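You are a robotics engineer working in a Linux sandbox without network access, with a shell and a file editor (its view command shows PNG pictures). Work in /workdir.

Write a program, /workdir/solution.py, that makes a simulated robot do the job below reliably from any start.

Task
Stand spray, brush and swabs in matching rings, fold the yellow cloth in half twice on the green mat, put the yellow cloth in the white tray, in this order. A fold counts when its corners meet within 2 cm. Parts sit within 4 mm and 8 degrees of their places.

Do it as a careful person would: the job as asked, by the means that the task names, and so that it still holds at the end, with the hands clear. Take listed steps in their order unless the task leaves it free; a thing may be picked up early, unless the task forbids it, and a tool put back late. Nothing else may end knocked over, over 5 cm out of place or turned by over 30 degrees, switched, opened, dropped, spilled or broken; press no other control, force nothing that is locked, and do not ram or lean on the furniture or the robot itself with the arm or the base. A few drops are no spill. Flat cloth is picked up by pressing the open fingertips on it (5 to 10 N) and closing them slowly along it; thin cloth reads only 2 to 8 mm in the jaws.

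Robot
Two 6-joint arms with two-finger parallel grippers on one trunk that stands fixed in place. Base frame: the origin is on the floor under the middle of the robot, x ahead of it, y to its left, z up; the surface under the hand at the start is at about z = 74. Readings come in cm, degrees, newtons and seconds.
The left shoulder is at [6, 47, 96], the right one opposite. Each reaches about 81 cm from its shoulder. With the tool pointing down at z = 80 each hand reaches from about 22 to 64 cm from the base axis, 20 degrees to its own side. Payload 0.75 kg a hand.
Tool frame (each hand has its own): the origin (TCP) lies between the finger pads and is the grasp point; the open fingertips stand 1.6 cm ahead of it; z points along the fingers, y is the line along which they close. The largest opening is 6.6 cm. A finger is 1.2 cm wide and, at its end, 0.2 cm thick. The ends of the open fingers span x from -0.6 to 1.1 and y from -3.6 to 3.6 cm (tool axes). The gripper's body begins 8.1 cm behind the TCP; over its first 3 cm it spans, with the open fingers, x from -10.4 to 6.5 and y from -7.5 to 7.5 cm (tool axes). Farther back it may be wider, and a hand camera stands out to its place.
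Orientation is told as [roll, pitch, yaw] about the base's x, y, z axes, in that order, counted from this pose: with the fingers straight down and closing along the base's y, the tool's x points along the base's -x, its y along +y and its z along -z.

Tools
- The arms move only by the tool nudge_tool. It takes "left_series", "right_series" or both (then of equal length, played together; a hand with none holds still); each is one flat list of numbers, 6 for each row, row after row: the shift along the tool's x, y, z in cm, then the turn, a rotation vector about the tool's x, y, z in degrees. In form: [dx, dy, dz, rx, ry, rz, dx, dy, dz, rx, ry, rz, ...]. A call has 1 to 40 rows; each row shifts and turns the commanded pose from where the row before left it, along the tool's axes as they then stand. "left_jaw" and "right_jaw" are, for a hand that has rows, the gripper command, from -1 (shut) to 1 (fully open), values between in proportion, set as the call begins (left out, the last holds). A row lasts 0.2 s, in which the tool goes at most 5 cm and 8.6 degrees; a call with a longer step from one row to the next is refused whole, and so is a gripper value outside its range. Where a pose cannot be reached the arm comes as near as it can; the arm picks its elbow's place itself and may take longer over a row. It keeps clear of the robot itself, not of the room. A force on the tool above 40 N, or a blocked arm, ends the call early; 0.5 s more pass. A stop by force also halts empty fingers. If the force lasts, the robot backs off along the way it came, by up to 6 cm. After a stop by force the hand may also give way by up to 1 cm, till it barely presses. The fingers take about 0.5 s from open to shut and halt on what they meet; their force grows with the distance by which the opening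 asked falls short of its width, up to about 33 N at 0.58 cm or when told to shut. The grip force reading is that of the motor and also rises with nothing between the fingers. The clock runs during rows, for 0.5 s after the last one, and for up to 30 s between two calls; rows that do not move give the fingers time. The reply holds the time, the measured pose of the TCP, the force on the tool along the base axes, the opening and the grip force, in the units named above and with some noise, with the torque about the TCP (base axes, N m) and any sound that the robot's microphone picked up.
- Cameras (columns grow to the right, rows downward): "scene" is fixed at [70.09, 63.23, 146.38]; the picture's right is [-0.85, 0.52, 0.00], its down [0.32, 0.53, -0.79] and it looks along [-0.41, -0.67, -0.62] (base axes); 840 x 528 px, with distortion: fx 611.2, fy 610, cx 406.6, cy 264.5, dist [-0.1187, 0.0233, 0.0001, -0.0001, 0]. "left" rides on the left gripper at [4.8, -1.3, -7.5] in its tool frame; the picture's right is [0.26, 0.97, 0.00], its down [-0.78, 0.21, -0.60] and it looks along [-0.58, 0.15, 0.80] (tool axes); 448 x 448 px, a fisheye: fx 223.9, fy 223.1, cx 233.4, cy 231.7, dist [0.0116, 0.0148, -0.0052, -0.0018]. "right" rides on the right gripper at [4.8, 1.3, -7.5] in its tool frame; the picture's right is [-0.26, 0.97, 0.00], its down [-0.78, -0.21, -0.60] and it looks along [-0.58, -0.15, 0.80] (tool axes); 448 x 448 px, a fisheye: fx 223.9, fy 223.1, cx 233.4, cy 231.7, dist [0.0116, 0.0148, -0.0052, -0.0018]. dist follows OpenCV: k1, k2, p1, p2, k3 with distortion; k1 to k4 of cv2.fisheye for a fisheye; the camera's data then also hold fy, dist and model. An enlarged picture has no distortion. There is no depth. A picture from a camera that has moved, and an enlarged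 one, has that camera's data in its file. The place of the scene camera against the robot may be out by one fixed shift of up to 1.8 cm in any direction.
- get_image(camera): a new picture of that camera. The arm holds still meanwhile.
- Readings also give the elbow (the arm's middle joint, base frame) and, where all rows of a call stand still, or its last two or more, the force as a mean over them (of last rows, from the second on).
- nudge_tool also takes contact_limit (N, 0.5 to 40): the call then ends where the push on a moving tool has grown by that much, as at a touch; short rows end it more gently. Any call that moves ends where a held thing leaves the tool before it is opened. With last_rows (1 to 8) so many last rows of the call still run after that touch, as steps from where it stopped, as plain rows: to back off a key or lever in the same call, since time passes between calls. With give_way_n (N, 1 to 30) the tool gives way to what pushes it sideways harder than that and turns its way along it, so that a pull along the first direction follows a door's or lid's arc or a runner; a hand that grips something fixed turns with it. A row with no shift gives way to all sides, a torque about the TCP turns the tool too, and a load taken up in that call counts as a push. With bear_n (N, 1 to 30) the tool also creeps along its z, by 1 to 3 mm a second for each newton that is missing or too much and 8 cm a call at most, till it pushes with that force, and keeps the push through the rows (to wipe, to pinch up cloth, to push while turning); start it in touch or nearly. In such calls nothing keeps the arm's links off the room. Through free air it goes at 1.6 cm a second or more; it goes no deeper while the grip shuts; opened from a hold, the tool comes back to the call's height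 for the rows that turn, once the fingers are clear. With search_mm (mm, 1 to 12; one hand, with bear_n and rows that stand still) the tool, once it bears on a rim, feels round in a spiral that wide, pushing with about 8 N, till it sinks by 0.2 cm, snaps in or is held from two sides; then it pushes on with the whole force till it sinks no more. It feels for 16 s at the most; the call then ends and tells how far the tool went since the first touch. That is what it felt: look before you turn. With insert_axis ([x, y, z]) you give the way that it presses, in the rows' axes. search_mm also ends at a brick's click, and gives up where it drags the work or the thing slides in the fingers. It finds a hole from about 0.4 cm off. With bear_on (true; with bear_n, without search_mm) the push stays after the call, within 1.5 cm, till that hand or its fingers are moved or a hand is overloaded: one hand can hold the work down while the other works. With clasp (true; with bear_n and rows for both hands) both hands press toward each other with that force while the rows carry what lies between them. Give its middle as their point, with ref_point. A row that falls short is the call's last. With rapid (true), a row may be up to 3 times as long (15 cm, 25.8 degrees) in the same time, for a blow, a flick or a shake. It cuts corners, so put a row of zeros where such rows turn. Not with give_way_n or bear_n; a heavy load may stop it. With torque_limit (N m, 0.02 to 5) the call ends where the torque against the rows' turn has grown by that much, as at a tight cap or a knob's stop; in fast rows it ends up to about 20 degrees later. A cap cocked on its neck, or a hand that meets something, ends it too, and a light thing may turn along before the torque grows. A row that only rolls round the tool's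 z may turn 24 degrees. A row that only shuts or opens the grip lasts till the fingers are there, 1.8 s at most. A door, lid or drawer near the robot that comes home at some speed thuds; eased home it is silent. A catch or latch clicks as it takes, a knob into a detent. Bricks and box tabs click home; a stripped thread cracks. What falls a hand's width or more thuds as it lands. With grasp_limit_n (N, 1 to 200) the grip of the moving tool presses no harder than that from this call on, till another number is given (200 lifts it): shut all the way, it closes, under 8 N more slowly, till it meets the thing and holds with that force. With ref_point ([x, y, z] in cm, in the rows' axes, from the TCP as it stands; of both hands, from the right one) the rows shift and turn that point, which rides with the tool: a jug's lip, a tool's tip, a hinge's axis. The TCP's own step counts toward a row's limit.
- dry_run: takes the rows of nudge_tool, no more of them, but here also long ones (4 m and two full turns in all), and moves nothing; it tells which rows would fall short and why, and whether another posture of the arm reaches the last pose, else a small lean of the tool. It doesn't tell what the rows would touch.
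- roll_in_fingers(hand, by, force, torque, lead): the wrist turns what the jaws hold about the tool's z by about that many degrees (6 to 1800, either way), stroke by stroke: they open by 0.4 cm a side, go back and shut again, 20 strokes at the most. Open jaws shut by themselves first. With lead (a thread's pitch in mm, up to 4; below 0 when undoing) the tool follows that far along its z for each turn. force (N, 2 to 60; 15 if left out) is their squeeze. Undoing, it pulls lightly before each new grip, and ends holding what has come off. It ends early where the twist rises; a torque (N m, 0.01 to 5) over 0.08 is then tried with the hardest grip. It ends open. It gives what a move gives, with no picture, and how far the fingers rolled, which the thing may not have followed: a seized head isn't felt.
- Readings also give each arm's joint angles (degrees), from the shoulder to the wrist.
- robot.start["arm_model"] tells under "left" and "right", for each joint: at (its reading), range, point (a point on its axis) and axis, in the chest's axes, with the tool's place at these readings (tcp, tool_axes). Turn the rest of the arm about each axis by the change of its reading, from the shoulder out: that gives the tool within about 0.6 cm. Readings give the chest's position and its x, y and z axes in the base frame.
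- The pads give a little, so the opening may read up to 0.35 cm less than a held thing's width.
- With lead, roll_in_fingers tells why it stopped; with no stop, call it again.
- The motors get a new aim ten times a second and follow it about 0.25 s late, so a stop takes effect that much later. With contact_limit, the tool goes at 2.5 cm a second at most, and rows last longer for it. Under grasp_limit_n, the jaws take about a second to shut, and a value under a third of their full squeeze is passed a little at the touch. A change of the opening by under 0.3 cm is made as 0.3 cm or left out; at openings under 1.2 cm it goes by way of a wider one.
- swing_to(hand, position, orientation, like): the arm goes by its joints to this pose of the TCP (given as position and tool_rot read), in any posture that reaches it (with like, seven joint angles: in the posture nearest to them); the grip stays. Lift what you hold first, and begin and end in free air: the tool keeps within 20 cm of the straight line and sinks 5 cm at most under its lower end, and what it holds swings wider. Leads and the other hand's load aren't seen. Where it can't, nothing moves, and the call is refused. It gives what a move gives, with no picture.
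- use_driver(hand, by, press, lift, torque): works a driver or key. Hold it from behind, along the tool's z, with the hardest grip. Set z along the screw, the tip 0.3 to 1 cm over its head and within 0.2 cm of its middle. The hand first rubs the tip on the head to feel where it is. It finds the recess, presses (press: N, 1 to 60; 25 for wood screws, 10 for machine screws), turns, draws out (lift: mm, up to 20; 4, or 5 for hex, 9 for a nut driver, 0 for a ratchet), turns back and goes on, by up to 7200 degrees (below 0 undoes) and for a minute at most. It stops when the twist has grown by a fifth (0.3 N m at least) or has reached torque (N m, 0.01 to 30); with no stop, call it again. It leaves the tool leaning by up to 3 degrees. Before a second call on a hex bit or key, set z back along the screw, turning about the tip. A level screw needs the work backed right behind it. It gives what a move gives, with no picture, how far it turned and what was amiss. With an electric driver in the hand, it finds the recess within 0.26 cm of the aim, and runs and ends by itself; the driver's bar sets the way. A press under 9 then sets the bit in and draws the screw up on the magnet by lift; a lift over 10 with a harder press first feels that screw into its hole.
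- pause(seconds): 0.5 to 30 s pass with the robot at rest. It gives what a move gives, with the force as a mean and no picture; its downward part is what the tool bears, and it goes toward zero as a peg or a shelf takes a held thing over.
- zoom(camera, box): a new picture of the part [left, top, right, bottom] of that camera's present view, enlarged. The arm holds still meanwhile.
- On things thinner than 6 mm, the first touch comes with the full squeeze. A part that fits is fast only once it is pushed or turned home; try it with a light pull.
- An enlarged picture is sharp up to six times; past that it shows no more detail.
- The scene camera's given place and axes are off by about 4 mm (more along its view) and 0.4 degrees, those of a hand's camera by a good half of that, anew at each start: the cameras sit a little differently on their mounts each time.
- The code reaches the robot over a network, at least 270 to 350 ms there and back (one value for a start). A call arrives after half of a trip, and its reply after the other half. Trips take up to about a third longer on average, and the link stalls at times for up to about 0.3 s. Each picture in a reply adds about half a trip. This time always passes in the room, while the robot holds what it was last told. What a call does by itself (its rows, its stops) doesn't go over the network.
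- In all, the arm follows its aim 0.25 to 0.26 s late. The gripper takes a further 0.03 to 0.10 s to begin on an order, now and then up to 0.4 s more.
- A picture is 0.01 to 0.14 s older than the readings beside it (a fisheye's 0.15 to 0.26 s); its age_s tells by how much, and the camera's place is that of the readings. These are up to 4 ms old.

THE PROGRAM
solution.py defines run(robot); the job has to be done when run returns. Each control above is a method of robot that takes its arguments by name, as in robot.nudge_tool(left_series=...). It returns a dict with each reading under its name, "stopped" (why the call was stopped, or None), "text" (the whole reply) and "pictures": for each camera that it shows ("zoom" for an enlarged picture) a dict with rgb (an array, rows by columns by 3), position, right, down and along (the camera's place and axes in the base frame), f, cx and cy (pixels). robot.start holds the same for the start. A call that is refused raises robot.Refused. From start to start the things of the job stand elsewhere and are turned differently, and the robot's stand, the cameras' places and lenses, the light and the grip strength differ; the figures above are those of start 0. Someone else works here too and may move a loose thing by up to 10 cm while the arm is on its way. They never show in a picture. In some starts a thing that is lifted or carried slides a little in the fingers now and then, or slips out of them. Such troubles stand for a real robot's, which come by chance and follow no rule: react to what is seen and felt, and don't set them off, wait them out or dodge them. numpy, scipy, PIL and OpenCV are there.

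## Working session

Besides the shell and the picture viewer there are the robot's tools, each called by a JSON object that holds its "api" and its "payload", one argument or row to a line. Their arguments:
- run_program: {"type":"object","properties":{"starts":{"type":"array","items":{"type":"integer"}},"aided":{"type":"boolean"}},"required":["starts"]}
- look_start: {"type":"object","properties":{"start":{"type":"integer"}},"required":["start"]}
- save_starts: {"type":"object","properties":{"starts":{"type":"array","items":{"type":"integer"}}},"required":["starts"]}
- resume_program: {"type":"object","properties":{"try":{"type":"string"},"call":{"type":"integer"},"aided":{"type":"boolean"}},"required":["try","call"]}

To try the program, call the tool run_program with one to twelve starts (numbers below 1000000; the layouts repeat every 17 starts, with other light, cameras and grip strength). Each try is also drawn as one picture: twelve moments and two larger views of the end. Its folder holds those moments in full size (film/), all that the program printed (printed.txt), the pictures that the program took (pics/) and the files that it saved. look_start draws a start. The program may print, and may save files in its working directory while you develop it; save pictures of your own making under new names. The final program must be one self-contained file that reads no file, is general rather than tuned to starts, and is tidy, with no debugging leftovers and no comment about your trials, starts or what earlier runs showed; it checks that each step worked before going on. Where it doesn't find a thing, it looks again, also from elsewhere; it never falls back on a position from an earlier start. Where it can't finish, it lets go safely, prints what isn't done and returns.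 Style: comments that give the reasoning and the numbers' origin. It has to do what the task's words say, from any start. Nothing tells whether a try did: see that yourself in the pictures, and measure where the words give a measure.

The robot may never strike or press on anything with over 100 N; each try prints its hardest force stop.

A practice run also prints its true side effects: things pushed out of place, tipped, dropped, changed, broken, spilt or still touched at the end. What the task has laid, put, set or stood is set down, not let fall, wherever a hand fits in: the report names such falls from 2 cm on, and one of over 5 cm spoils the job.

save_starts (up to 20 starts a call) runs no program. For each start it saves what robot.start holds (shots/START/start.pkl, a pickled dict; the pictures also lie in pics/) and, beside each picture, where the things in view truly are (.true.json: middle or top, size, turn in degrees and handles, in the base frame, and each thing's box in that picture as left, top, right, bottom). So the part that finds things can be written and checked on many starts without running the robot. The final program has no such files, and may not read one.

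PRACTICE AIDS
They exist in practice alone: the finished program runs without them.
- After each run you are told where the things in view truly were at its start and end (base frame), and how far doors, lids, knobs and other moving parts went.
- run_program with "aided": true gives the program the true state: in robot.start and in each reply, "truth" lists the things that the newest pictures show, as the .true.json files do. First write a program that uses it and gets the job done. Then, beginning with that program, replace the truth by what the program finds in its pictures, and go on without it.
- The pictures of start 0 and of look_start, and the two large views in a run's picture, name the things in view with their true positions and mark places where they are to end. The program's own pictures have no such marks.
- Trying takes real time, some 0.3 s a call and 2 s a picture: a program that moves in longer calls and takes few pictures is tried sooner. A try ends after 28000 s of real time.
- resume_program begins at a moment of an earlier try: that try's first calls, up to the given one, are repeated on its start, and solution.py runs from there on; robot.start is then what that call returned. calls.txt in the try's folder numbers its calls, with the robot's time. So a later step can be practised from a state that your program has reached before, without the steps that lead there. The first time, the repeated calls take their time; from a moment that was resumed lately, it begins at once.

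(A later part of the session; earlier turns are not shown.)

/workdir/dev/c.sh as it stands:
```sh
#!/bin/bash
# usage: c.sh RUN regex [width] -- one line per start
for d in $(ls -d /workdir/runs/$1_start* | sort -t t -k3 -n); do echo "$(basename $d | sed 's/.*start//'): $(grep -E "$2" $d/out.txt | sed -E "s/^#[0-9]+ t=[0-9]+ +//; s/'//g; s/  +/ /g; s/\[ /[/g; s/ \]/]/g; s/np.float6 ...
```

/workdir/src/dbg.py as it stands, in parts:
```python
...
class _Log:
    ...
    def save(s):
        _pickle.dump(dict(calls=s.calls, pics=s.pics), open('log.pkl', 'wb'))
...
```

```bash
cd /workdir/src; cat g_cloth.py
```

```text
# ---------------------------------------------------------------- seeing the cloth

LAYER = 0.2   # the cloth's thickness


def level(vector):
    return at_height(vector, 0)


def is_cloth(view, points):
    """Red against blue tells the cloth (0.28 and more) from mat and tray (under 0.05), also in the shade."""
    red, _, blue = np.moveaxis(view.colours(points), -1, 0)
    return (red - blue) / (red + blue + 20) > 0.13


def cloth_outline(views, middle, z):
    """The outline of what is yellow in some view and green in none; None if that is no more than a scrap."""
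    step, half = 0.2, 36
    grid = table_grid(middle, half, step) + UP * (z - TABLE)
    yellow, green = np.zeros((2, len(grid)), bool)
    for view in views:
        colours, shown = view.colours(grid), view.shows(grid)
        yellow |= is_yellow(colours) & shown
        green |= is_green(colours) & shown
    side = round(len(grid) ** 0.5)
    area = (yellow & ~green).reshape(side, side).astype(np.uint8)
    # The rim of the wooden top beside the table may pass for yellow, but only in strips under 2 cm wide.
    area &= cv2.dilate(cv2.morphologyEx(area, cv2.MORPH_OPEN, np.ones((11, 11))), np.ones((7, 7)))
    area = cv2.morphologyEx(area, cv2.MORPH_OPEN, np.ones((3, 3)))
    LOG.image(np.dstack([area * 255, yellow.reshape(side, side) * np.uint8(255), green.reshape(side, side) * np.uint8(100)]).transpose(1, 0, 2)[::-1, ::-1].copy(), 'map')  # dbg
    contours = cv2.findContours(area, cv2.RETR_EXTERNAL, cv2.CHAIN_APPROX_NONE)[0]
    contour = max(contours, key=cv2.contourArea, default=None)
    if contour is None or cv2.contourArea(contour) * step ** 2 < 80:
        return None
    return grid.reshape(side, side, 3)[contour[:, 0, 1], contour[:, 0, 0]]


class Sheet:
    """The cloth as it lies, open or folded: a four-sided figure.

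    Its corners are counted from the near left one: near left, near right, far right, far left.
    """

    def __init__(self, outline):
        self.outline = outline
        yaw = (cv2.minAreaRect(outline[:, :2].astype(np.float32))[2] + 45) % 90 - 45
        self.away, self.left = heading(yaw), heading(yaw + 90)
        self.normals = [(a * self.away, b * self.left) for a, b in ((-1, 1), (-1, -1), (1, -1), (1, 1))]
        self.corners = np.array([outline[np.argmax(outline @ (a + b))] for a, b in self.normals])
        self.middle = self.corners.mean(0)
        self.size = np.array([np.ptp(outline @ self.away), np.ptp(outline @ self.left)])

    def rim(self, point, out):
        """Where the outline is crossed, going out from a point."""
        offsets = self.outline - point
        beside = np.abs(offsets @ np.cross(UP, out))
        return point + out * (offsets @ out)[beside < beside.min() + 0.8].max()


def rim_in(view, guess, out, reach):
    """Where the cloth's outline crosses the line through a guess; None if it doesn't show there."""
    steps = np.arange(-reach, reach, 0.05)
    lines = guess + np.linspace(-1.5, 1.5, 13)[:, None, None] * np.cross(UP, out) + steps[:, None] * out
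    ends = np.argmin(is_cloth(view, lines), 1)
    seen = (ends > 0) & view.shows(lines[np.arange(len(ends)), ends] + 0.2 * out)
    return guess + out * np.median(steps[ends[seen]]) if seen.sum() > 2 else None


def outermost(view, guess, out, reach):
    """The point of the cloth near a guess that lies farthest in a direction; None if its end doesn't show."""
    points = table_grid(guess, reach, 0.05) + UP * (guess[2] - TABLE)
    side = round(len(points) ** 0.5)
    cloth = cv2.morphologyEx(is_cloth(view, points).reshape(side, side).astype(np.uint8), cv2.MORPH_OPEN, np.ones((4, 4)))
    if not cloth.any():
        return None
    # The floor beyond the table's edge is reddish too: only the patch that lies farthest inward is the cloth.
    patches = cv2.connectedComponents(cloth)[1].ravel()
    points = points[patches == patches[np.argmin(np.where(patches, points @ out, np.inf))]]
    point = points[np.argmax(points @ out)]
    return point if np.abs(point - guess).max() < reach - 0.15 and view.shows(point + 0.2 * unit(out)) else None


def edge_marks(view, guess, out, along):
    """A map round a guess, and on it marks over 0 where an edge that faces `out` runs for 2.5 cm up to the point.

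    An edge on the layer under it shows as a thin shadow, 5 % darker or more; the nap varies by 2 %.
    """
    steps = np.arange(-7.5, 5, 0.05)
    grid = guess + steps[:, None, None] * out + steps[:, None] * along
    light = np.log(view.colours(grid)[..., :2].sum(-1) + 20)
    cloth = is_cloth(view, grid) & view.shows(grid) & view.shows(grid + 0.5 * (out + along))
    before, earlier = np.roll(light, 4, 0), np.roll(light, 8, 0)
    fall = np.clip(before - light - np.maximum(earlier - before, 0), -0.03, 0.05) * np.roll(cloth, 4, 0)
    # Lines of 50 steps, at slants of up to 16 degrees.
    lines = [cv2.line(np.zeros((31, 51), np.float32), (48, 15), (0, 15 + rise), 1) for rise in range(-14, 15)]
    marks = np.max([cv2.filter2D(fall.astype(np.float32), -1, line / line.sum(), anchor=(50, 15)) for line in lines], 0)
    marks[:10] = marks[:, :50] = 0   # here the rolls and the lines leave the map
    return grid, marks - 0.028


def top_corner(view, guess, a, b):
    """The corner of the top layer, where edges that face a and b meet within 5 cm of a guess; or None.

    The top layer hides all that lies within its corner, so of all corners it is the innermost.
    """
    grid, marks = edge_marks(view, guess, a, b)
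    marks = np.minimum(marks, edge_marks(view, guess, b, a)[1].T)
    count, labels = cv2.connectedComponents((marks > 0).astype(np.uint8))
    corners = [np.average(grid[labels == k], 0, marks[labels == k]) for k in range(1, count)]
    return min(corners, key=lambda corner: corner @ (a + b), default=None)


def top_falls_short(view, rim, out, along):
    """Whether the top layer's edge shows more than 1.2 cm within the outline."""
    grid, marks = edge_marks(view, rim, out, along)
    offsets = grid - rim
    P('  short', marks[(offsets @ out < -1.2) & (np.abs(offsets @ along) < 0.1)].max().round(3))  # dbg
    return marks[(offsets @ out < -1.2) & (np.abs(offsets @ along) < 0.1)].max() > 0


# ---------------------------------------------------------------- touching the cloth

def smooth_step(x):
    x = np.clip(x, 0, 1)
    return x * x * (3 - 2 * x)


class Touch:
    """A hand's stance on the cloth: one fingertip on `spot`, the other toward `out` from it.

    A positive roll lowers the outer fingertip. Of the two yaws that close along `out`, the nearer to `yaw`
    is taken. Both tips must touch, so the tool may lean only in the plane of its pads: by the first of
    `leans`, away from its shoulder, that the arm can take.
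    """

    def __init__(self, hand, spot, out, yaw, roll=0.0, leans=range(0, 41, 2)):
        self.hand, self.spot, self.out, self.roll = hand, spot, out, roll
        self.yaw = min((bearing(out) + 90, bearing(out) - 90), key=lambda choice: abs(wrap(choice - yaw)))
        outward = 1 if abs(wrap(self.yaw - bearing(spot - hand.shoulder))) < 90 else -1
        for self.lean in outward * np.r_[leans, leans[0]]:
            self.axes = self.rolled(roll)
            self.tip = np.array([np.clip(0.06 * self.lean, -0.6, 0.6), 0, TIP])   # leaning, a tip stands on its corner
            # The soft joints make 8 N from a command about 4 cm under the surface, so that must be in reach too.
            if all(hand.reaches(self.pose(spot + UP * height, self.axes)) for height in (-4.5, 5)):
                break

    def rolled(self, roll):
        return turn(np.cross(UP, self.out) * roll) @ tool_axes(self.yaw, self.lean)

    def pose(self, point, axes):
        return point - axes @ self.tip, axes

    def within_reach(self, point, axes):
        return self.hand.within_reach(self.pose(point, axes), self.tip)

    def middle(self, opening):
        """Where the middle between the tips belongs at an opening: the inner one on its spot, neither in the mat."""
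        rise, run = opening * np.sin(np.radians(self.roll)), opening * np.cos(np.radians(self.roll))
        return at_height(self.spot + self.out * run / 2, max(self.spot[2], MAT_TOP + rise) - rise / 2)

    @property
    def point(self):
        """The middle between the fingertips."""
        return self.hand.pose[0] + self.hand.pose[1] @ self.tip

    @property
    def holds(self):
        """Cloth in the jaws reads 0.17 or more, empty jaws read 0."""
        return self.hand.opening > 0.12


def hands_of(touches):
    return [touch.hand for touch in touches]


def jaws_of(touches, opening):
    return {touch.hand: opening for touch in touches}


def bearing_down(touches, force):
    """The options of a call that presses straight down, however the tools lean."""
    return {"bear_n": force, "insert_axis": unit(sum(-UP @ t.hand.pose[1] for t in touches)).round(3).tolist()}


class Fingers:
    """The small movements of which all work on the cloth is made, for one hand or for both at once."""

    def __init__(self, bench):
        self.bench, self.rig = bench, bench.rig

    def hover(self, touches, opening, height=4.5, shut=False):
        """Bring hands over their spots, and let their cameras tell where they truly are."""
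        self.bench.travel({t.hand: t.pose(t.middle(opening) + UP * height, t.axes) for t in touches},
                          jaws=jaws_of(touches, 0 if shut else opening))
        return [self.bench.locate(t.hand) for t in touches]

    def press(self, touches, opening, force):
        """Set the fingertips down. Where they stop tells the hand's height better than its camera did."""
        self.rig.move({t.hand: [t.pose(t.middle(opening) + UP * height, t.axes) for height in (2.5, -0.2)]
                       for t in touches}, step=0.6, pressing=True, jaws=jaws_of(touches, opening))
        self.rig.stay(hands_of(touches), 7, **bearing_down(touches, force))
        for t in touches:
            miss = t.point - t.middle(opening)
            P('  touch', t.hand.name, t.lean, miss, LOG.calls[-1][t.hand.name]['F'])  # dbg
            t.hand.correct(-UP * (miss[2] + 0.07), np.eye(3))   # the cloth gives a little
            t.spot = t.spot + level(miss)

    def gather(self, touches, force):
        """Shut slowly while pressing, so that the cloth rises between the fingers."""
        for _ in range(3):   # the call may end early, when the ridge gives way in the jaws
            if not self.rig.stay(hands_of(touches), 14, jaws=jaws_of(touches, 0), grasp_limit_n=7.9,
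                                 **bearing_down(touches, force)):
                break
        self.rig.stay(hands_of(touches), 3, jaws=jaws_of(touches, 0), grasp_limit_n=200)

    def sweep(self, touches, opening, force):
        """Shut by small steps while the hands follow, so that the inner fingers stay put."""
        for step in [*np.arange(opening - 0.7, 1.15, -0.7), 0]:   # the gripper takes no finer steps under 1.2
            self.rig.push({t.hand: at_height(t.middle(step) - t.point, (t.middle(step) - t.middle(opening))[2])
                           for t in touches}, 2, jaws=jaws_of(touches, step), grasp_limit_n=200,
                          **bearing_down(touches, force))
            opening = step
        self.rig.stay(hands_of(touches), 3, jaws=jaws_of(touches, 0))

    def drag(self, hand, spot, shift):
        """Slide the top layer with shut fingers; the pads take it along, and the layers under it stay."""
        radial = bearing(spot - hand.shoulder)
        for lean in range(0, 41, 5):
            t = Touch(hand, spot, heading(radial + 90), radial, leans=range(lean, 45, 2))
            if min(clearance(t.pose(point, t.axes), 0, self.bench.obstacles()) for point in (spot, spot + shift)) > 2:
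                break
        self.hover([t], 0)
        self.press([t], 0, 4)
        goal = t.point + shift
        for _ in range(3):   # friction keeps the hand up to 0.5 cm behind its command
            rest = level(goal - t.point)
            if rest @ unit(shift) < 0.2:
                break
            self.rig.push({hand: rest}, int(length(rest) / 0.5) + 1, **bearing_down([t], 4))
        t.spot = t.point
        self.lift([t], 3)

    def lift(self, touches, height):
        """Pressing has crept the command down by an unknown length, so it is taken back until the tips rise."""
        for _ in range(5):
            for t in touches:
                t.hand.goal = t.hand.read
            self.rig.move({t.hand: [raised(t.hand.pose, max(height, 1.0))] for t in touches}, step=1.0)
            touches = [t for t in touches if t.point[2] < t.spot[2] + height / 3]
            if not touches:
                break

    def follow(self, touches, place, shares, step=1.2):
        """Lead the fingertips along place(touch, share) = (point, axes)."""
        return self.rig.move({t.hand: [t.within_reach(*place(t, share)) for share in shares] for t in touches},
                             step=step, hold=1)

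    def shift(self, touches, offset, step=1.0, **options):
        self.rig.move({t.hand: [t.within_reach(t.point + offset, t.hand.pose[1])] for t in touches}, step=step, **options)

    def let_go(self, touches):
        self.rig.stay(hands_of(touches), 3, jaws=jaws_of(touches, 2.5))
        self.shift(touches, UP * 6)
```

```bash
cd /workdir/src; cat h_fold.py; cd ..; for s in 358 376 502; do echo == $s; grep -E 'NIP|LAID|lips|DRAG|TOP|  top|FOLD2|GRIPPED|TRAY|gaps|well|Trouble|UNSEEN' runs/043_start$s/out.txt | sed -E 's/ c0 .*//; s/  +/ /g' | cut -c1-150; done
```

```text
def CORNERS(rig, look=True):  # dbg
    if look and LOG.truth: rig.look()  # dbg
    return np.array(TRUE('yellow cloth')) if LOG.truth else np.zeros((4, 3))  # dbg
def STACK(rig, tag, a, look=True):  # dbg
    k = CORNERS(rig, look)[[0, 3, 2, 1]]; d = (k - k[0]) @ np.array([a, np.cross(a, UP), UP]).T  # dbg
    P(tag, 'a', d[1:, 0].round(1), 'b', d[1:, 1].round(1), 'z', d[2:, 2].round(1), 'max %.1f' % max(length(p - q) for p in k for q in k), 'c0', k[0]); return d  # dbg
# ---------------------------------------------------------------- folding the cloth and putting it away

HALF_CLOTH = 16.15   # the cloth is 32.3 cm square
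MEET = 2.0           # the task's measure for the corners of a fold
NIP = 3.75           # fingers this far apart raise one ridge; from farther apart it may rise beside their middle
SWING_END = MAT_TOP + 3.3   # the tips' height at the end of the second fold: over the ridge that the first nip left


class Folder(Fingers):
    def see(self, layers):
        """The cloth's outline, from both hands' cameras and the scene camera, nearer or higher if need be."""
        bench, rig = self.bench, self.rig
        for ahead, height in ((-5 if layers > 1 else -11, 20), (-14, 28), (2, 24)):
            bench.travel({hand: hand.within_reach((bench.mat.middle + [ahead, 15 * hand.side, height], tool_axes(0)))
                          for hand in rig.hands}, jaws={hand: 0 for hand in rig.hands}, step=4.0)
            views = [bench.locate(hand) for hand in rig.hands] + [rig.look()]
            outline = cloth_outline(views, bench.mat.middle, MAT_TOP + layers * LAYER)
            if outline is not None:
                LOG.keep('see', *views); P('SEE', layers, Sheet(outline).size, Sheet(outline).middle[:2], round(bearing(Sheet(outline).away), 1))  # dbg
                return Sheet(outline), views
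        raise Trouble("the yellow cloth was not found")

    def watch(self, hand, corner):
        """Post a hand's camera over a far corner and a little outside it, from where the layers' edges show."""
        self.bench.travel({hand: hand.within_reach((corner + [5, 6 * hand.side, 16], tool_axes(0)))},
                          jaws={hand: 0}, step=4.0)
        return self.bench.locate(hand)

    # ---- The first fold. The far corners lie at the end of the arms' reach, so the cloth is taken by its
    # middle line instead: it hangs in two equal halves, and is laid down toward the robot.

    def nip_stance(self, hand, corners, rim):
        """The stance across the middle of a side edge, as near to that edge as the things in the tray allow."""
        along = unit(corners[1] - corners[0])
        out = np.cross(UP, along) * hand.side
        middle = corners.mean(0) + along * 0.25   # the ridge rises this much nearer than the fingers' middle (measured)
        middle = middle + along * V['bias'][hand.side < 0]  # dbg
        for inset in np.arange(1.3, 5, 0.3):
            spot = middle + out * ((rim - middle) @ out - inset) - along * NIP / 2
            t = Touch(hand, at_height(spot, MAT_TOP + LAYER), along, -90 * hand.side)
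            room = clearance(t.pose(t.middle(NIP), t.axes), NIP, self.bench.obstacles())
            if room > 1.3:
                break
        P('  stance', hand.name, round(inset, 1), round(room, 1), t.lean)  # dbg
        return t

    def nip(self, hands, sheet):
        """Nip the cloth at its side edges. Returns the touches; None if it doesn't lie where it was seen."""
        sides = [[0, 3] if hand.side > 0 else [1, 2] for hand in hands]
        rims = [sheet.rim(sheet.corners[side].mean(0), sheet.left * hand.side) for hand, side in zip(hands, sides)]
        views = self.hover([self.nip_stance(hand, sheet.corners[side], rim)
                            for hand, side, rim in zip(hands, sides, rims)], NIP, 7.0, shut=True)
        touches = []
        for hand, side, rim, view in zip(hands, sides, rims, views):
            corners = [outermost(view, sheet.corners[k], sum(sheet.normals[k]), 2.0) for k in side]
            LOG.keep('hover1_' + hand.name, view)  # dbg
            rim = rim_in(view, rim, sheet.left * hand.side, 1.5)
            if rim is None or corners[0] is None or corners[1] is None:
                P('UNSEEN', hand.name, rim, corners)  # dbg
                return None
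            touches.append(self.nip_stance(hand, np.array(corners), rim))
        self.press(touches, NIP, 8)   # the task's 5 to 10 N
        self.gather(touches, 8)
        self.lift(touches, 2.0)
        P('NIP', [t.hand.opening for t in touches])  # dbg
        return touches

    def take_by_the_middle(self):
        for _ in range(5):
            sheet, _ = self.see(1)
            touches = self.nip(self.rig.hands, sheet)
            if touches is None:
                continue
            for k in (0, 1, 0, 1):   # an empty hand tries again while the other keeps its hold
                if not touches[k].holds:
                    touches[k], = self.nip([touches[k].hand], sheet) or [touches[k]]
            if all(t.holds for t in touches):
                return touches
            self.let_go(touches)
        raise Trouble("the cloth could not be picked up")

    def first_fold(self):
        mat = self.bench.mat
        touches = self.take_by_the_middle()
        away, left = heading(mat.yaw), heading(mat.yaw + 90)
        start = {t: t.point for t in touches}
        middle, span = sum(start.values()) / 2, level(start[touches[0]] - start[touches[1]])
        yaw = wrap(bearing(left) - bearing(span))
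        # The spine goes 4.3 cm within the mat's near edge, and as far to the right as the mat allows, where
        # the right hand can follow all of it in the second fold.
        laid = mat.middle - away * 16.5 - left * np.clip(mat.middle[1] - 1, 0, 3) + UP * 0.6
        # Each half hangs 13.7 cm below the tips. Setting out 5 cm beyond that draws both halves out straight.
        hung = laid + away * (13.7 + 5.0) + UP * (13.7 + 2)

        def lifted(t, share):
            return at_height(start[t], start[t][2] + share * (hung - start[t])[2]), t.axes

        def carried(t, share):
            rotation = turn(UP * yaw * share)
            point = middle + (hung - middle) * share + rotation @ span * t.hand.side / 2
            return at_height(point, hung[2]), rotation @ t.axes

        def lowered(t, share):
            point = hung + level(laid - hung) * share + UP * (laid - hung)[2] * share ** 1.4
            return point + left * length(span) / 2 * t.hand.side, turn(UP * yaw) @ t.axes

        self.follow(touches, lifted, np.linspace(0.2, 1, 5))
        self.follow(touches, carried, np.linspace(0.2, 1, 5), 1.5)
        self.follow(touches, lowered, np.linspace(0, 1, 13)[1:])
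        P('LAID', [t.hand.opening for t in touches])  # dbg
        self.let_go(touches)

    def lips_apart(self, sheet, hand, view):
        """How far the corners at a hand's end lie apart across the first fold, and the outline's lip and spine there.

        The longer layer shows half of that; 3.5 cm from the end, where the outline is plain, it shows 0.4 of it.
        """
        out = sheet.left * hand.side
        point = sheet.middle + out * ((sheet.outline @ out).max() - 3.5 - sheet.middle @ out)
        rims = []
        for way in (sheet.away, -sheet.away):
            seen = rim_in(view, sheet.rim(point, way), way, 1.5)
            rims.append(sheet.rim(point, way) if seen is None else seen)
        c = CORNERS(self.rig, False); k = 3 if hand.side > 0 else 2; P('  lips', hand.name, (np.array([sheet.away, sheet.left]) @ (c[k] - c[3 - k])).round(1), 'w', round((rims[0] - rims[1]) @ sheet.away, 1))  # dbg
        return ((rims[0] - rims[1]) @ sheet.away - HALF_CLOTH) / 0.4, *rims

    def square_up(self):
        """Check the first fold, and slide its top layer to rights where it is too long or too short."""
        for _ in range(5):
            sheet, views = self.see(2)
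            ends = {hand: self.lips_apart(sheet, hand, view) for hand, view in zip(self.rig.hands, views)}
            hand = max(ends, key=lambda hand: ends[hand][0])
            apart, lip, spine = ends[hand]
            if apart < 1.4:   # a true fold measures up to 0.7
                return sheet
            close = self.rig.enlarge(hand, self.watch(hand, lip), [lip - sheet.away * 2], 6)
            LOG.image(close.rgb, 'lip')  # dbg
            # The cloth buckles ahead of a finger, so it is always drawn from the side that it is to go to.
            if top_falls_short(close, lip, sheet.away, sheet.left * hand.side):
                spot, shift = lip - sheet.away * (apart + 2.0), sheet.away * apart
            else:
                spot, shift = spine + sheet.away * (apart + 3.0), -sheet.away * apart
            P('DRAG1', hand.name, round(shift @ sheet.away, 1))  # dbg
            self.drag(hand, at_height(spot, MAT_TOP + 2 * LAYER), shift)
        raise Trouble("the corners of the first fold don't meet")

    # ---- The second fold. The right hand takes the right end of the spine, where it gets both layers. It
    # turns that corner over along a diagonal, and then swings it round to the left end of the spine, so that
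    # the crease rolls on to the middle line and the free corners follow, drawn out flat.

    def pinch(self, hand, find_rim, rim, out, depth, layers, roll, force):
        """Pinch all layers at a folded edge: one fingertip pins them, the other sweeps in over the mat.

        Returns the touch; None if the edge isn't where it was seen, or wasn't caught.
        """
        z = MAT_TOP + layers * LAYER * 0.8
        opening = (depth + 1.2) / np.cos(np.radians(roll))   # the outer tip lands 1.2 cm beside the cloth
        t = Touch(hand, at_height(rim - out * depth, z), out, 0, roll)
        view, = self.hover([t], opening)
        seen = find_rim(view)
        LOG.keep('hover_' + hand.name, view); P('  rim', None if seen is None else (seen - rim)[:2])  # dbg
        if seen is None:
            return None
        t.spot = at_height(seen - out * depth, z)
        self.press([t], opening, force)
        self.sweep([t], opening, force)
        self.lift([t], 1.0)
        P('PINCHED', t.lean, hand.opening, 'd %.1f' % ((seen - t.spot) @ out))  # dbg
        return t if t.holds else None

    def second_fold(self):
        rig = self.rig
        for _ in range(4):
            sheet = self.square_up()
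            a, b = sheet.left, sheet.away
            spine = sheet.rim(sheet.middle, -b)
            left_end, right_end = (spine + a * ((sheet.rim(spine + b * 4, way) - spine) @ a) for way in (a, -a))
            out = -unit(a + b)

            def corner(view):
                """Where the two edges cross, less the 0.5 cm by which the cloth is rounded off there."""
                side, near = rim_in(view, right_end + b * 3.5, -a, 1.5), rim_in(view, right_end + a * 3.5, -b, 1.5)
                return None if side is None or near is None else side + b * ((near - side) @ b) - out * 0.5

            whole = self.watch(rig.left, sheet.corners[3])
            bottom = outermost(rig.enlarge(rig.left, whole, [sheet.corners[3]], 6), sheet.corners[3], a + b, 2.0)
            t = None if bottom is None else self.pinch(rig.right, corner, right_end - out * 0.5, out, 2.9, 2, 10, 7)
            if t:
                break
        else:
            raise Trouble("the cloth could not be gripped for the second fold")

        def top_offset():
            """Where the top corner lies from the bottom one; None if it doesn't show."""
            close = rig.enlarge(rig.left, whole, [bottom], 6.5)
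            top = top_corner(close, bottom - a, a, b)
            LOG.keep('top', close, bottom=bottom); LOG.image(close.rgb, 'top'); STACK(rig, 'TOP', a); P('  top', None if top is None else np.round([(top - bottom) @ a, (top - bottom) @ b], 1))  # dbg
            return None if top is None else level(top - bottom)

        # The layer under the top one ends up 1.5 cm farther out, as it takes the inner way round the fold, and
        # the layer over the bottom one lies 0.7 cm farther in. Aiming the top corner short centres all four.
        aim = -a * 1.1
        axes = self.swing(t, level(left_end + right_end) / 2, a, b)
        for _ in range(3):
            offset = top_offset()
            if offset is None or length(offset - aim) < 0.35:
                break
            # The top half pivots at the crease's far end: what the corner lies too far away, a turn takes back.
            miss = offset - aim
            axes = turn(-UP * np.degrees(miss @ b / HALF_CLOTH)) @ axes
            rig.move({t.hand: [t.within_reach(at_height(t.point - miss - a * (miss @ b), SWING_END), axes)]},
                     step=0.5, hold=1)
        if not t.holds:
            raise Trouble("the cloth slipped out of the fingers in the second fold")
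        rig.move({t.hand: [t.within_reach(at_height(t.point, MAT_TOP + 1.8), axes)]}, step=0.5)
        self.let_go([t])
        for _ in range(3):
            offset = top_offset()
            if offset is None:
                whole = self.watch(rig.left, bottom + a * 2 + b * 3)
            elif length(offset - aim) > 1.0 and max(length(offset), length(offset - 2 * aim)) > MEET:
                P('DRAG2')  # dbg
                self.drag(rig.left, at_height(bottom + offset - (a + b) * 3.5, MAT_TOP + 4 * LAYER), aim - offset)
                whole = self.watch(rig.left, bottom)
            else:
                P('FOLD2')  # dbg
                return
        raise Trouble("the corners of the second fold were not seen to meet")

    def swing(self, t, hinge, a, b):
        """Turn the gripped corner over and swing it round the middle of the spine. Returns the hand's last axes."""
        grip, low, high = level(t.spot), t.point[2], MAT_TOP + 2.3   # the tips keep the pinched corner over the cloth

        def image(angle):
            """The grip mirrored in a crease at an angle to the middle line, with slack at first and a pull at last."""
            normal = turn(-UP * angle) @ a
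            return grip + normal * (2 * (hinge - grip) @ normal + np.interp(angle, [0, 45], [0.8, -1.0]))

        def over(t, x):
            share = (1 - np.cos(np.pi * x)) / 2
            height = low + (high - low) * share + 6 * np.sin(np.pi * x)
            return grip + (image(45) - grip) * share + UP * height, t.rolled(t.roll * (1 - share))

        def swung(t, angle):
            height = high + (SWING_END - high) * smooth_step((20 - angle) / 14)
            return image(angle) + UP * height, turn(UP * (90 - 2 * angle)) @ t.rolled(0)

        # It stops 3 degrees early: cloth can be drawn on to its place, but not pushed back.
        self.follow([t], over, np.linspace(0.05, 1, 20))
        self.follow([t], swung, np.linspace(43, 3, 20))
        return swung(t, 3)[1]

    # ---- Into the tray. A folded cloth that hangs falls open, so it is drawn by its last fold, which holds
    # all four layers: along the mat, over the tray's wall and down into the well.

    def put_in_tray(self):
        bench, rig, hand = self.bench, self.rig, self.rig.right
        for _ in range(4):
            sheet, _ = self.see(4)
            bench.travel({rig.left: bench.parked(rig.left)}, step=4.0)
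            bench.find_tray()
            out, extent = -sheet.left, sheet.outline @ sheet.away
            rim = sheet.rim(sheet.middle + sheet.away * ((extent.max() + extent.min()) / 2 - sheet.middle @ sheet.away), out)
            # A steep roll gets the outer finger under the stack, so that no layer is drawn in more than the others.
            t = self.pinch(hand, lambda view: rim_in(view, rim, out, 2.0), rim, out, 1.3, 4, 40, 4)
            if t:
                break
        else:
            raise Trouble("the folded cloth could not be gripped")
        STACK(rig, 'GRIPPED', -out)  # dbg
        if V['look']: sv = rig.look(); hv = rig.look(hand); LOG.keep('gripped', sv, hv, foot=bench.tray.foot, yaw=bench.tray.yaw)  # dbg
        self.draw_in(t)
        self.let_go([t])
        STACK(rig, 'TRAY', heading(bench.tray.yaw + 90))  # dbg
        if LOG.truth: P('well', (np.array(LOG.truth['yellow cloth']['centre']) - bench.tray.well)[:2], 'top', LOG.truth['yellow cloth']['top_z'], 'tray moved', (np.array(TRUE('white tray')[0]) - bench.tray.middle)[:2])  # dbg
        self.check_in_tray()

    def draw_in(self, t):
        tray = self.bench.tray
        onward = heading(tray.yaw - 90)
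        end = at_height(tray.well + onward * 6.3, TRAY_FLOOR + 1.0)   # half the folded cloth, less what is gripped
        # The cloth trails its grip like a cart whose axle lies 11 cm behind. That point is led along a smooth
        # curve, which ends square to the well; the hand keeps ahead of it along the tangent.
        trail, landing = 11, 5
        first, last = level(t.spot - t.out * trail), level(end - onward * (trail + landing))
        third = length(last - first) / 3
        knots = np.array([first, first + t.out * third, last - onward * third, last])

        def axes(way, share):
            """The roll goes over to -12 degrees, which keeps the outer finger off the tray's far wall."""
            roll = t.roll * (1 - share) - 12 * share
            return (turn(UP * wrap(bearing(way) - bearing(t.out))) @ turn(np.cross(UP, t.out) * roll)
                    @ tool_axes(t.yaw, t.lean * (1 - share)))

        def drawn(t, x):
            weights = np.array([(1 - x) ** 2, 2 * x * (1 - x), x * x])
            way = unit(weights @ np.diff(knots, axis=0))
            point = weights @ (knots[:3] + x * np.diff(knots, axis=0))
            return at_height(point + way * trail, MAT_TOP + 3 + 4 * smooth_step(x / 0.6)), axes(way, x)

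        def landed(t, x):
            return end - onward * landing * (1 - x) + UP * (MAT_TOP + 7 - end[2]) * (1 - x ** 1.4), axes(onward, 1)

        self.follow([t], drawn, np.linspace(0, 1, 21), 1.0)
        self.follow([t], landed, np.linspace(0.2, 1, 5), 1.0)

    def check_in_tray(self):
        bench, rig, hand = self.bench, self.rig, self.rig.right
        a, b = heading(bench.tray.yaw + 90), heading(bench.tray.yaw)
        corner = at_height(bench.tray.well + (a + b) * 8, TRAY_FLOOR + 0.5)
        bench.travel({hand: hand.within_reach((at_height(corner + b * 2 - a * 3, TABLE + 20), tool_axes(0)))}, jaws={hand: 0})
        view = bench.locate(hand)
        close = rig.enlarge(hand, view, [corner - a - b], 6)
        LOG.image(close.rgb, 'TRAY'); LOG.keep('TRAY', view, close, rig.look(), guess=corner, well=bench.tray.well)  # dbg
        top = top_corner(close, corner, a, b)
        rims = [None if top is None else rim_in(close, top - other * 1.5 + out * 1.5, out, 2.5) for out, other in ((a, b), (b, a))]
        gaps = [0 if rim is None else (rim - top) @ out for rim, out in zip(rims, (a, b))]
        P('  gaps', top is not None, np.round(gaps, 1))  # dbg


== 358
#96 t=153 NIP [0.24, 0.27]
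#99 t=165 LAID [0.24, 0.27]
#105 t=173 lips left [ 0. -0.7] w 16.2
#105 t=173 lips right [ 0. -0.6] w 16.4
#123 t=208 TOP a [-0.9 -0.5 -1.9] b [-0.1 1. 1. ] z [0.3 0.4] max 2.2
#123 t=208 top [-2. 1.1]
#126 t=211 TOP a [-0.9 -0. -1.4] b [-0.1 -0.2 -0.1] z [0.4 0.5] max 1.5
#126 t=211 top [-1.5 -0. ]
#129 t=214 TOP a [-0.9 1. -0.4] b [-0.1 -0.3 -0.2] z [0.3 0.4] max 1.9
#129 t=214 top [-0.5 -0.1]
#135 t=222 TOP a [-0.7 1.2 -0.2] b [-0.4 -0.8 -0.7] z [0.2 0.4] max 1.9
#135 t=222 top [-0.2 -0.8]
#135 t=222 DRAG2
#146 t=239 TOP a [-0.7 1.2 -0.2] b [-0.7 -1. -1. ] z [0.2 0.4] max 1.9
#146 t=239 top [ 1.6 -0.6]
#146 t=239 DRAG2
#157 t=259 TOP a [-0.7 1.2 -0.2] b [-0.7 -1. -1. ] z [0.2 0.4] max 1.9
#157 t=259 top [ 1.8 -0.6]
#157 t=259 DRAG2
#167 t=279 Trouble the corners of the second fold were not seen to meet
== 376
#145 t=214 NIP [0.23, 0.23]
#148 t=226 LAID [0.23, 0.23]
#154 t=235 lips left [-0. -0.8] w 16.2
#154 t=235 lips right [ 0.2 -0.7] w 16.4
#172 t=271 TOP a [-0.9 -1.6 -3. ] b [-0. 1.3 1.1] z [0.3 0.4] max 3.2
#172 t=271 top [-3.1 1.3]
#175 t=274 TOP a [-0.9 0.5 -1. ] b [-0. -0.4 -0.5] z [0.4 0.5] max 1.5
#175 t=274 top [-1.1 -0.4]
#178 t=277 TOP a [-0.9 0.7 -0.8] b [-0. -0.1 -0.2] z [0.3 0.5] max 1.6
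#178 t=277 top [-0.9 -0. ]
#183 t=284 TOP a [-0.9 0.8 -0.7] b [-0. 0. -0.1] z [0.3 0.5] max 1.7
#183 t=284 top [-0.8 0.1]
#183 t=284 FOLD2
#206 t=319 GRIPPED a [-0.8 0.9 -0.7] b [-0.1 0.1 -0.1] z [0.2 0.5] max 1.7
#214 t=338 TRAY a [-0.8 1.2 -0. ] b [0. 0.3 0.1] z [0.2 0.4] max 2.0
#214 t=338 well [-1.86 1.16] top 77.5 tray moved [-0.15 0.62]
#218 t=341 gaps True [ 0.1 -0.1]
== 502
#105 t=165 NIP [0.21, 0.24]
#108 t=178 LAID [0.21, 0.24]
#114 t=186 lips left [ 0.1 -1.1] w 16.1
#114 t=186 lips right [-0. -0.9] w 16.4
#132 t=220 TOP a [-1.1 -1.4 -3. ] b [0.1 1.4 1.4] z [0.2 0.3] max 3.3
#132 t=220 top [-3.1 1.6]
#135 t=223 TOP a [-0.8 0.7 -0.8] b [-0.2 -0.6 -0.4] z [0.3 0.4] max 1.6
#135 t=223 top [-0.9 -0.1]
#140 t=229 TOP a [-0.8 0.9 -0.7] b [-0.3 -0.6 -0.4] z [0.2 0.4] max 1.7
#140 t=229 top [-0.8 -0.1]
#140 t=229 FOLD2
#159 t=260 GRIPPED a [-0.8 1. -0.5] b [-0.3 -0.5 -0.4] z [0.2 0.4] max 1.8
#167 t=279 TRAY a [-0.7 1.5 0.1] b [-0.1 -0.4 -0.2] z [0.2 0.3] max 2.2
#167 t=279 well [0.33 0.1 ] top 78.3 tray moved [-0.37 0.19]
#171 t=283 gaps True [-0.1 0.4]
```

```bash
cd /workdir; ls runs/043_start376/film | tr '\n' ' '; ls runs/043_start376/pics | grep png | tail -4; ls runs/043_start502/pics | grep png | tail -4; python3 - <<'E'
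from PIL import Image
import glob
ims=[]
for s in (376,502):
    f=sorted(glob.glob(f'/workdir/runs/043_start{s}/pics/*.png'))
    r=[x for x in f if 'right' in x][-1]; z=[x for x in f if 'zoom' in x][-1]; sc=[x for x in f if 'scene' in x][-1]
    ims+= [Image.open(r).convert('RGB'),Image.open(z).convert('RGB').resize((448,448)),Image.open(sc).convert('RGB').crop((330,60,630,260)).resize((672,448),Image.BICUBIC)]
W=Image.new('RGB',(448*2+672,896))
for k,m in enumerate(ims): W.paste(m,((k%3)*448,(k//3)*448))
W.save('/tmp/m.png')
E
```

```text
00_0s.png 01_17s.png 02_52s.png 03_70s.png 04_99s.png 05_130s.png 06_184s.png 07_250s.png 08_290s.png 09_317s.png 10_338s.png 11_343s.png 245_scene.png
247_right.png
248_zoom.png
249_scene.png
196_scene.png
198_right.png
199_zoom.png
200_scene.png
```

View /tmp/m.png

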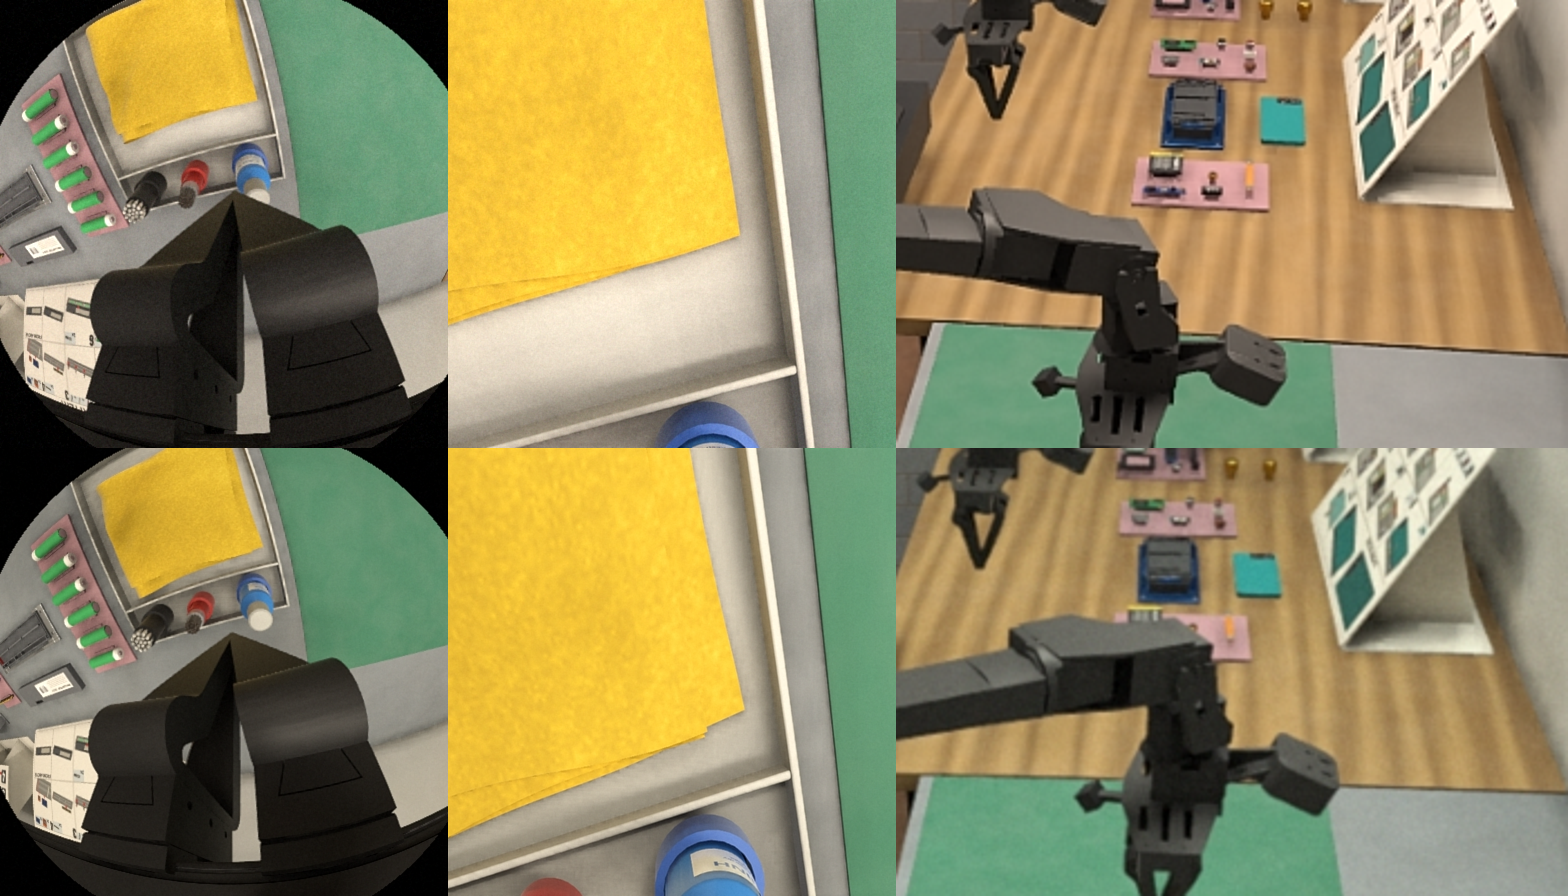

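```bash
cd /workdir; dev/c.sh 042 'RELEASED|GRIPPED|TRAY|well' 70 "s/ c0 .*//; s/ z .* max/ max/"; dev/c.sh 041 'GRIPPED|TRAY|well' 70 "s/ c0 .*//; s/ z .* max/ max/"; diff <(sed -n '/def draw_in/,/def check/p' src/old/h_fold_041.py) <(sed -n '/def draw_in/,/def check/p' src/h_fold.py) | head -60
```

```text
1: 
20: 
45: 
53: 
74: 
95: 
106: 
134: 
152: 
1: GRIPPED a [3.2 5.1 6.5] b [-1.8 -1.9 -2.7] max 7.3|TRAY a [3.4 11.2 28.8] b [-2.1 -.5 2.1] max 28.9|well [-2.18 11.98] top 77.9 tray moved [-.38 .08]|
20: GRIPPED a [1.5 -7.1 .5] b [-.8 -.7 3.2] max 8.6|TRAY a [15.2 13.5 24.6] b [-4.5 -7 .5] max 24.6|well [-.64 9.13] top 78.1 tray moved [-.04 .46]|
45: GRIPPED a [.4 0 .6] b [-1.7 -5.2 -1.1] max 5.3|TRAY a [15.9 16.9 16] b [4.3 1 4.9] max 16.9|well [-.26 3.1] top 79.7 tray moved [-.65 -.28]|
53: 
74: GRIPPED a [1.8 1.3 1.3] b [-1.2 -.8 -2.7] max 5.2|TRAY a [18.4 18.8 20.7] b [-2.8 -2.5 -4.1] max 21.1|well [-1.2 3.09] top 78.3 tray moved [.4 .25]|
95: 
106: GRIPPED a [0 -1.5 -1.7] b [-3.6 -.6 2.5] max 6.9|TRAY a [21.8 18.9 16] b [-4.6 -2 2.3] max 22.3|well [.47 6.71] top 79.4 tray moved [.07 .02]|
134: GRIPPED a [.9 1.3 1.7] b [-0 -2.1 -.7] max 2.7|TRAY a [14.3 16.1 15.8] b [-2 -3.9 -2.1] max 16.7|well [-.32 2.36] top 77.9 tray moved [.28 .16]|
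152: GRIPPED a [1.5 .8 2] b [-1.7 -3.3 -1.8] max 3.4|TRAY a [16.1 16 18.1] b [-2 -3.5 -2.1] max 18.2|well [-.94 3.91] top 78.7 tray moved [.46 .26]|
162: GRIPPED a [-.4 -.4 -2.1] b [-.2 -.7 3.2] max 4.5|TRAY a [20.7 21.2 17.6] b [-1 -1.6 2.7] max 21.3|well [-.48 2.95] top 79.0 tray moved [.32 .35]|
183: GRIPPED a [1.9 1.2 3.2] b [-1.9 -3.6 -4.3] max 5.4|TRAY a [3.9 10.4 30.9] b [-2.2 -2.1 -1.4] max 30.9|well [-1.31 11.49] top 78.7 tray moved [-.11 .18]|
192: GRIPPED a [1.2 1 .8] b [-1.2 -4.6 0] max 5.0|TRAY a [13.6 15.4 14.1] b [-2.4 -5.7 -1.6] max 16.5|well [-.74 2.64] top 77.9 tray moved [-.04 .02]|
0a1,30
>     def draw_in(self, t):
>         tray = self.bench.tray
>         onward = heading(tray.yaw - 90)
>         end = at_height(tray.well + onward * 6.3, TRAY_FLOOR + 1.0)   # half the folded cloth, less what is gripped
>         # The cloth trails its grip like a cart whose axle lies 11 cm behind. That point is led along a smooth
>         # curve, which ends square to the well; the hand keeps ahead of it along the tangent.
>         trail, landing = 11, 5
>         first, last = level(t.spot - t.out * trail), level(end - onward * (trail + landing))
>         third = length(last - first) / 3
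>         knots = np.array([first, first + t.out * third, last - onward * third, last])
> 
>         def axes(way, share):
>             """The roll goes over to -12 degrees, which keeps the outer finger off the tray's far wall."""
>             roll = t.roll * (1 - share) - 12 * share
>             return (turn(UP * wrap(bearing(way) - bearing(t.out))) @ turn(np.cross(UP, t.out) * roll)
>                     @ tool_axes(t.yaw, t.lean * (1 - share)))
> 
>         def drawn(t, x):
>             weights = np.array([(1 - x) ** 2, 2 * x * (1 - x), x * x])
>             way = unit(weights @ np.diff(knots, axis=0))
>             point = weights @ (knots[:3] + x * np.diff(knots, axis=0))
>             return at_height(point + way * trail, MAT_TOP + 3 + 4 * smooth_step(x / 0.6)), axes(way, x)
> 
>         def landed(t, x):
>             return end - onward * landing * (1 - x) + UP * (MAT_TOP + 7 - end[2]) * (1 - x ** 1.4), axes(onward, 1)
> 
>         self.follow([t], drawn, np.linspace(0, 1, 21), 1.0)
>         self.follow([t], landed, np.linspace(0.2, 1, 5), 1.0)
> 
>     def check_in_tray(self):
```

```bash
cd /workdir; for r in 039 040; do echo RUN $r; dev/c.sh $r 'GRIPPED|TRAY|well' 60 "s/ c0 .*//; s/ z .* max/ max/; s/ tray moved.*//"; done; grep -n 'roll\b.*=\|VARS\|V = \|^V' src/old/h_fold_040.py | head -12; grep -n 'dict(' runs/040_start1/solution.py | head -3; ls runs/040_start1 | head -30 | tr '\n' ' '
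```

```text
RUN 039
6: GRIPPED a [-.4 .4 -1] b [-.9 .3 .1] max 1.4|TRAY a [-.4 .3 -.9] b [-.9 .4 .4] max 1.5|well [-1.19 1.01] top 77.3|
19: GRIPPED a [1.3 .6 -.5] b [-2.1 -1 -4.1] max 4.1|TRAY a [1.4 .7 -.2] b [-1.9 -.8 -3.4] max 3.5|well [-1.37 .91] top 77.0|
34: GRIPPED a [-.4 -0 -1.6] b [-.8 -.8 -.6] max 1.8|TRAY a [-1.1 -1.4 -2.9] b [-.7 -.7 -.3] max 2.9|well [-.14 -.53] top 77.1|
55: GRIPPED a [-.4 -.1 -1.7] b [-.7 -1.1 -.7] max 1.9|TRAY a [-.4 -.4 -2] b [-.6 -1.1 -.7] max 2.2|well [-.78 .83] top 77.4|
73: 
94: GRIPPED a [.3 -.2 -1.6] b [-1 -.6 -.4] max 1.9|TRAY a [.1 -.3 -1.8] b [-1 -.6 -.4] max 2.0|well [-.14 .55] top 77.6|
114: GRIPPED a [1.4 .8 -.3] b [-2.9 -.9 -1.9] max 3.2|TRAY a [.6 -.4 -1.3] b [-3 -1.2 -2.2] max 3.2|well [-.81 .53] top 77.7|
132: GRIPPED a [-.3 -.9 -2.2] b [-.9 -.5 -.5] max 2.3|TRAY a [-.4 -.9 -2.2] b [-.8 -.4 -.6] max 2.3|well [-.15 .9] top 77.0|
151: GRIPPED a [.6 -0 -.8] b [-1.4 -.5 -.7] max 1.6|TRAY a [.1 -.7 -1.6] b [-1.4 -.6 -.8] max 1.9|well [.34 1] top 76.6|
154: 
178: GRIPPED a [.2 -.2 -1.4] b [-1.2 -.5 -.6] max 1.7|TRAY a [0 -.6 -1.7] b [-1.3 -.8 -.8] max 1.9|well [-1.07 1.47] top 76.7|
198: GRIPPED a [3 .5 .4] b [-4.5 -.8 -4] max 5.4|TRAY a [1.5 .6 -.8] b [-4.8 -1 -3.8] max 5.7|well [-.94 1.23] top 77.4|
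RUN 040
1: 
20: 
39: GRIPPED a [-.9 .9 -.2] b [-.1 .4 -.2] max 1.8|TRAY a [-.8 1.1 -.1] b [-0 .3 -.1] max 1.9|well [-.3 .14] top 78.0|
58: GRIPPED a [-2.1 2.6 -.9] b [0 -2.3 1] max 5.2|TRAY a [-1.9 1.4 -.5] b [0 -2.1 1.2] max 4.6|well [-.07 1.01] top 77.2|
80: GRIPPED a [0 -3 -2.2] b [-5.1 5.6 5.7] max 11.1|TRAY a [0 -2.2 -1.2] b [-5.1 4.5 4.6] max 10.0|well [.23 -.76] top 77.4|
95: GRIPPED a [-3.8 -.7 -4.6] b [9.3 7.9 -0] max 10.0|TRAY a [-2.4 -0 -3.4] b [8.1 7.1 -.6] max 8.8|well [-1.94 1.39] top 78.0|
116: GRIPPED a [-.8 1.4 -.4] b [-.3 -.4 0] max 2.2|TRAY a [-.9 1.3 -.2] b [-.2 -.5 .2] max 2.2|well [.41 -.14] top 76.9|
121: GRIPPED a [-1.1 2.6 2.9] b [-4.2 6.8 6.6] max 11.7|TRAY a [-1.3 1.8 1.6] b [-4.3 5.6 5.8] max 10.8|well [-.97 .66] top 78.1|
152: GRIPPED a [-.8 1.3 -.1] b [-.3 -.3 -0] max 2.1|TRAY a [-.7 .6 -.4] b [-.3 -.2 .1] max 1.9|well [-.78 1.62] top 77.1|
164: 
176: GRIPPED a [-.8 .1 -0] b [-4.3 5.2 5.5] max 9.8|TRAY a [-.9 .2 -.1] b [-4.1 4.8 5.4] max 9.7|well [-1.09 .55] top 78.2|
202: GRIPPED a [-1.4 1.4 -.3] b [.2 .3 -.2] max 2.8|TRAY a [-1.3 1.4 -.1] b [.2 .2 0] max 2.7|well [.38 .66] top 77.4|
225:        roll, depth, force = V['T']
190:        s.calls.append(dict(n=s.n, opt=dict(options), stopped=reply['stopped'], clock=reply['clock'], **{h.name: dict(aim=h.aim, read=h.read, joints=reply[h.name + '_joint angles'], slack=h.slack, moved=h in aims, gap=h.opening, F=reply[h.name + '_wrist_force']) for h in rig.hands}))
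194:        s.pics.append(dict(n=s.n, cam=hand.name if hand else 'scene', off=(hand.shift, hand.rotation, hand.read[0]) if hand else rig.scene_error, pose=hand.pose if hand else None, gap=hand.opening if hand else None))
211:        if _m: _pickle.dump(dict(views=[{k: v for k, v in w.__dict__.items() if k != 'smooth'} for w in views], truth=s.truth.get('yellow cloth'), **extra), open(f'keep_{s.n:03d}_{tag}.pkl', 'wb'))
calls.txt dbg_012_map.png dbg_029_map.png dbg_042_map.png dbg_055_map.png dbg_068_map.png film film.png keep_012_see.pkl keep_015_hover1_left.pkl keep_015_hover1_right.pkl keep_029_see.pkl keep_030_lips_left.pkl keep_031_lips_right.pkl keep_042_see.pkl keep_043_lips_left.pkl keep_044_lips_right.pkl keep_055_see.pkl keep_056_lips_left.pkl keep_057_lips_right.pkl keep_068_see.pkl keep_069_lips_left.pkl keep_070_lips_right.pkl log.pkl out.txt pics printed.txt solution.py 
```

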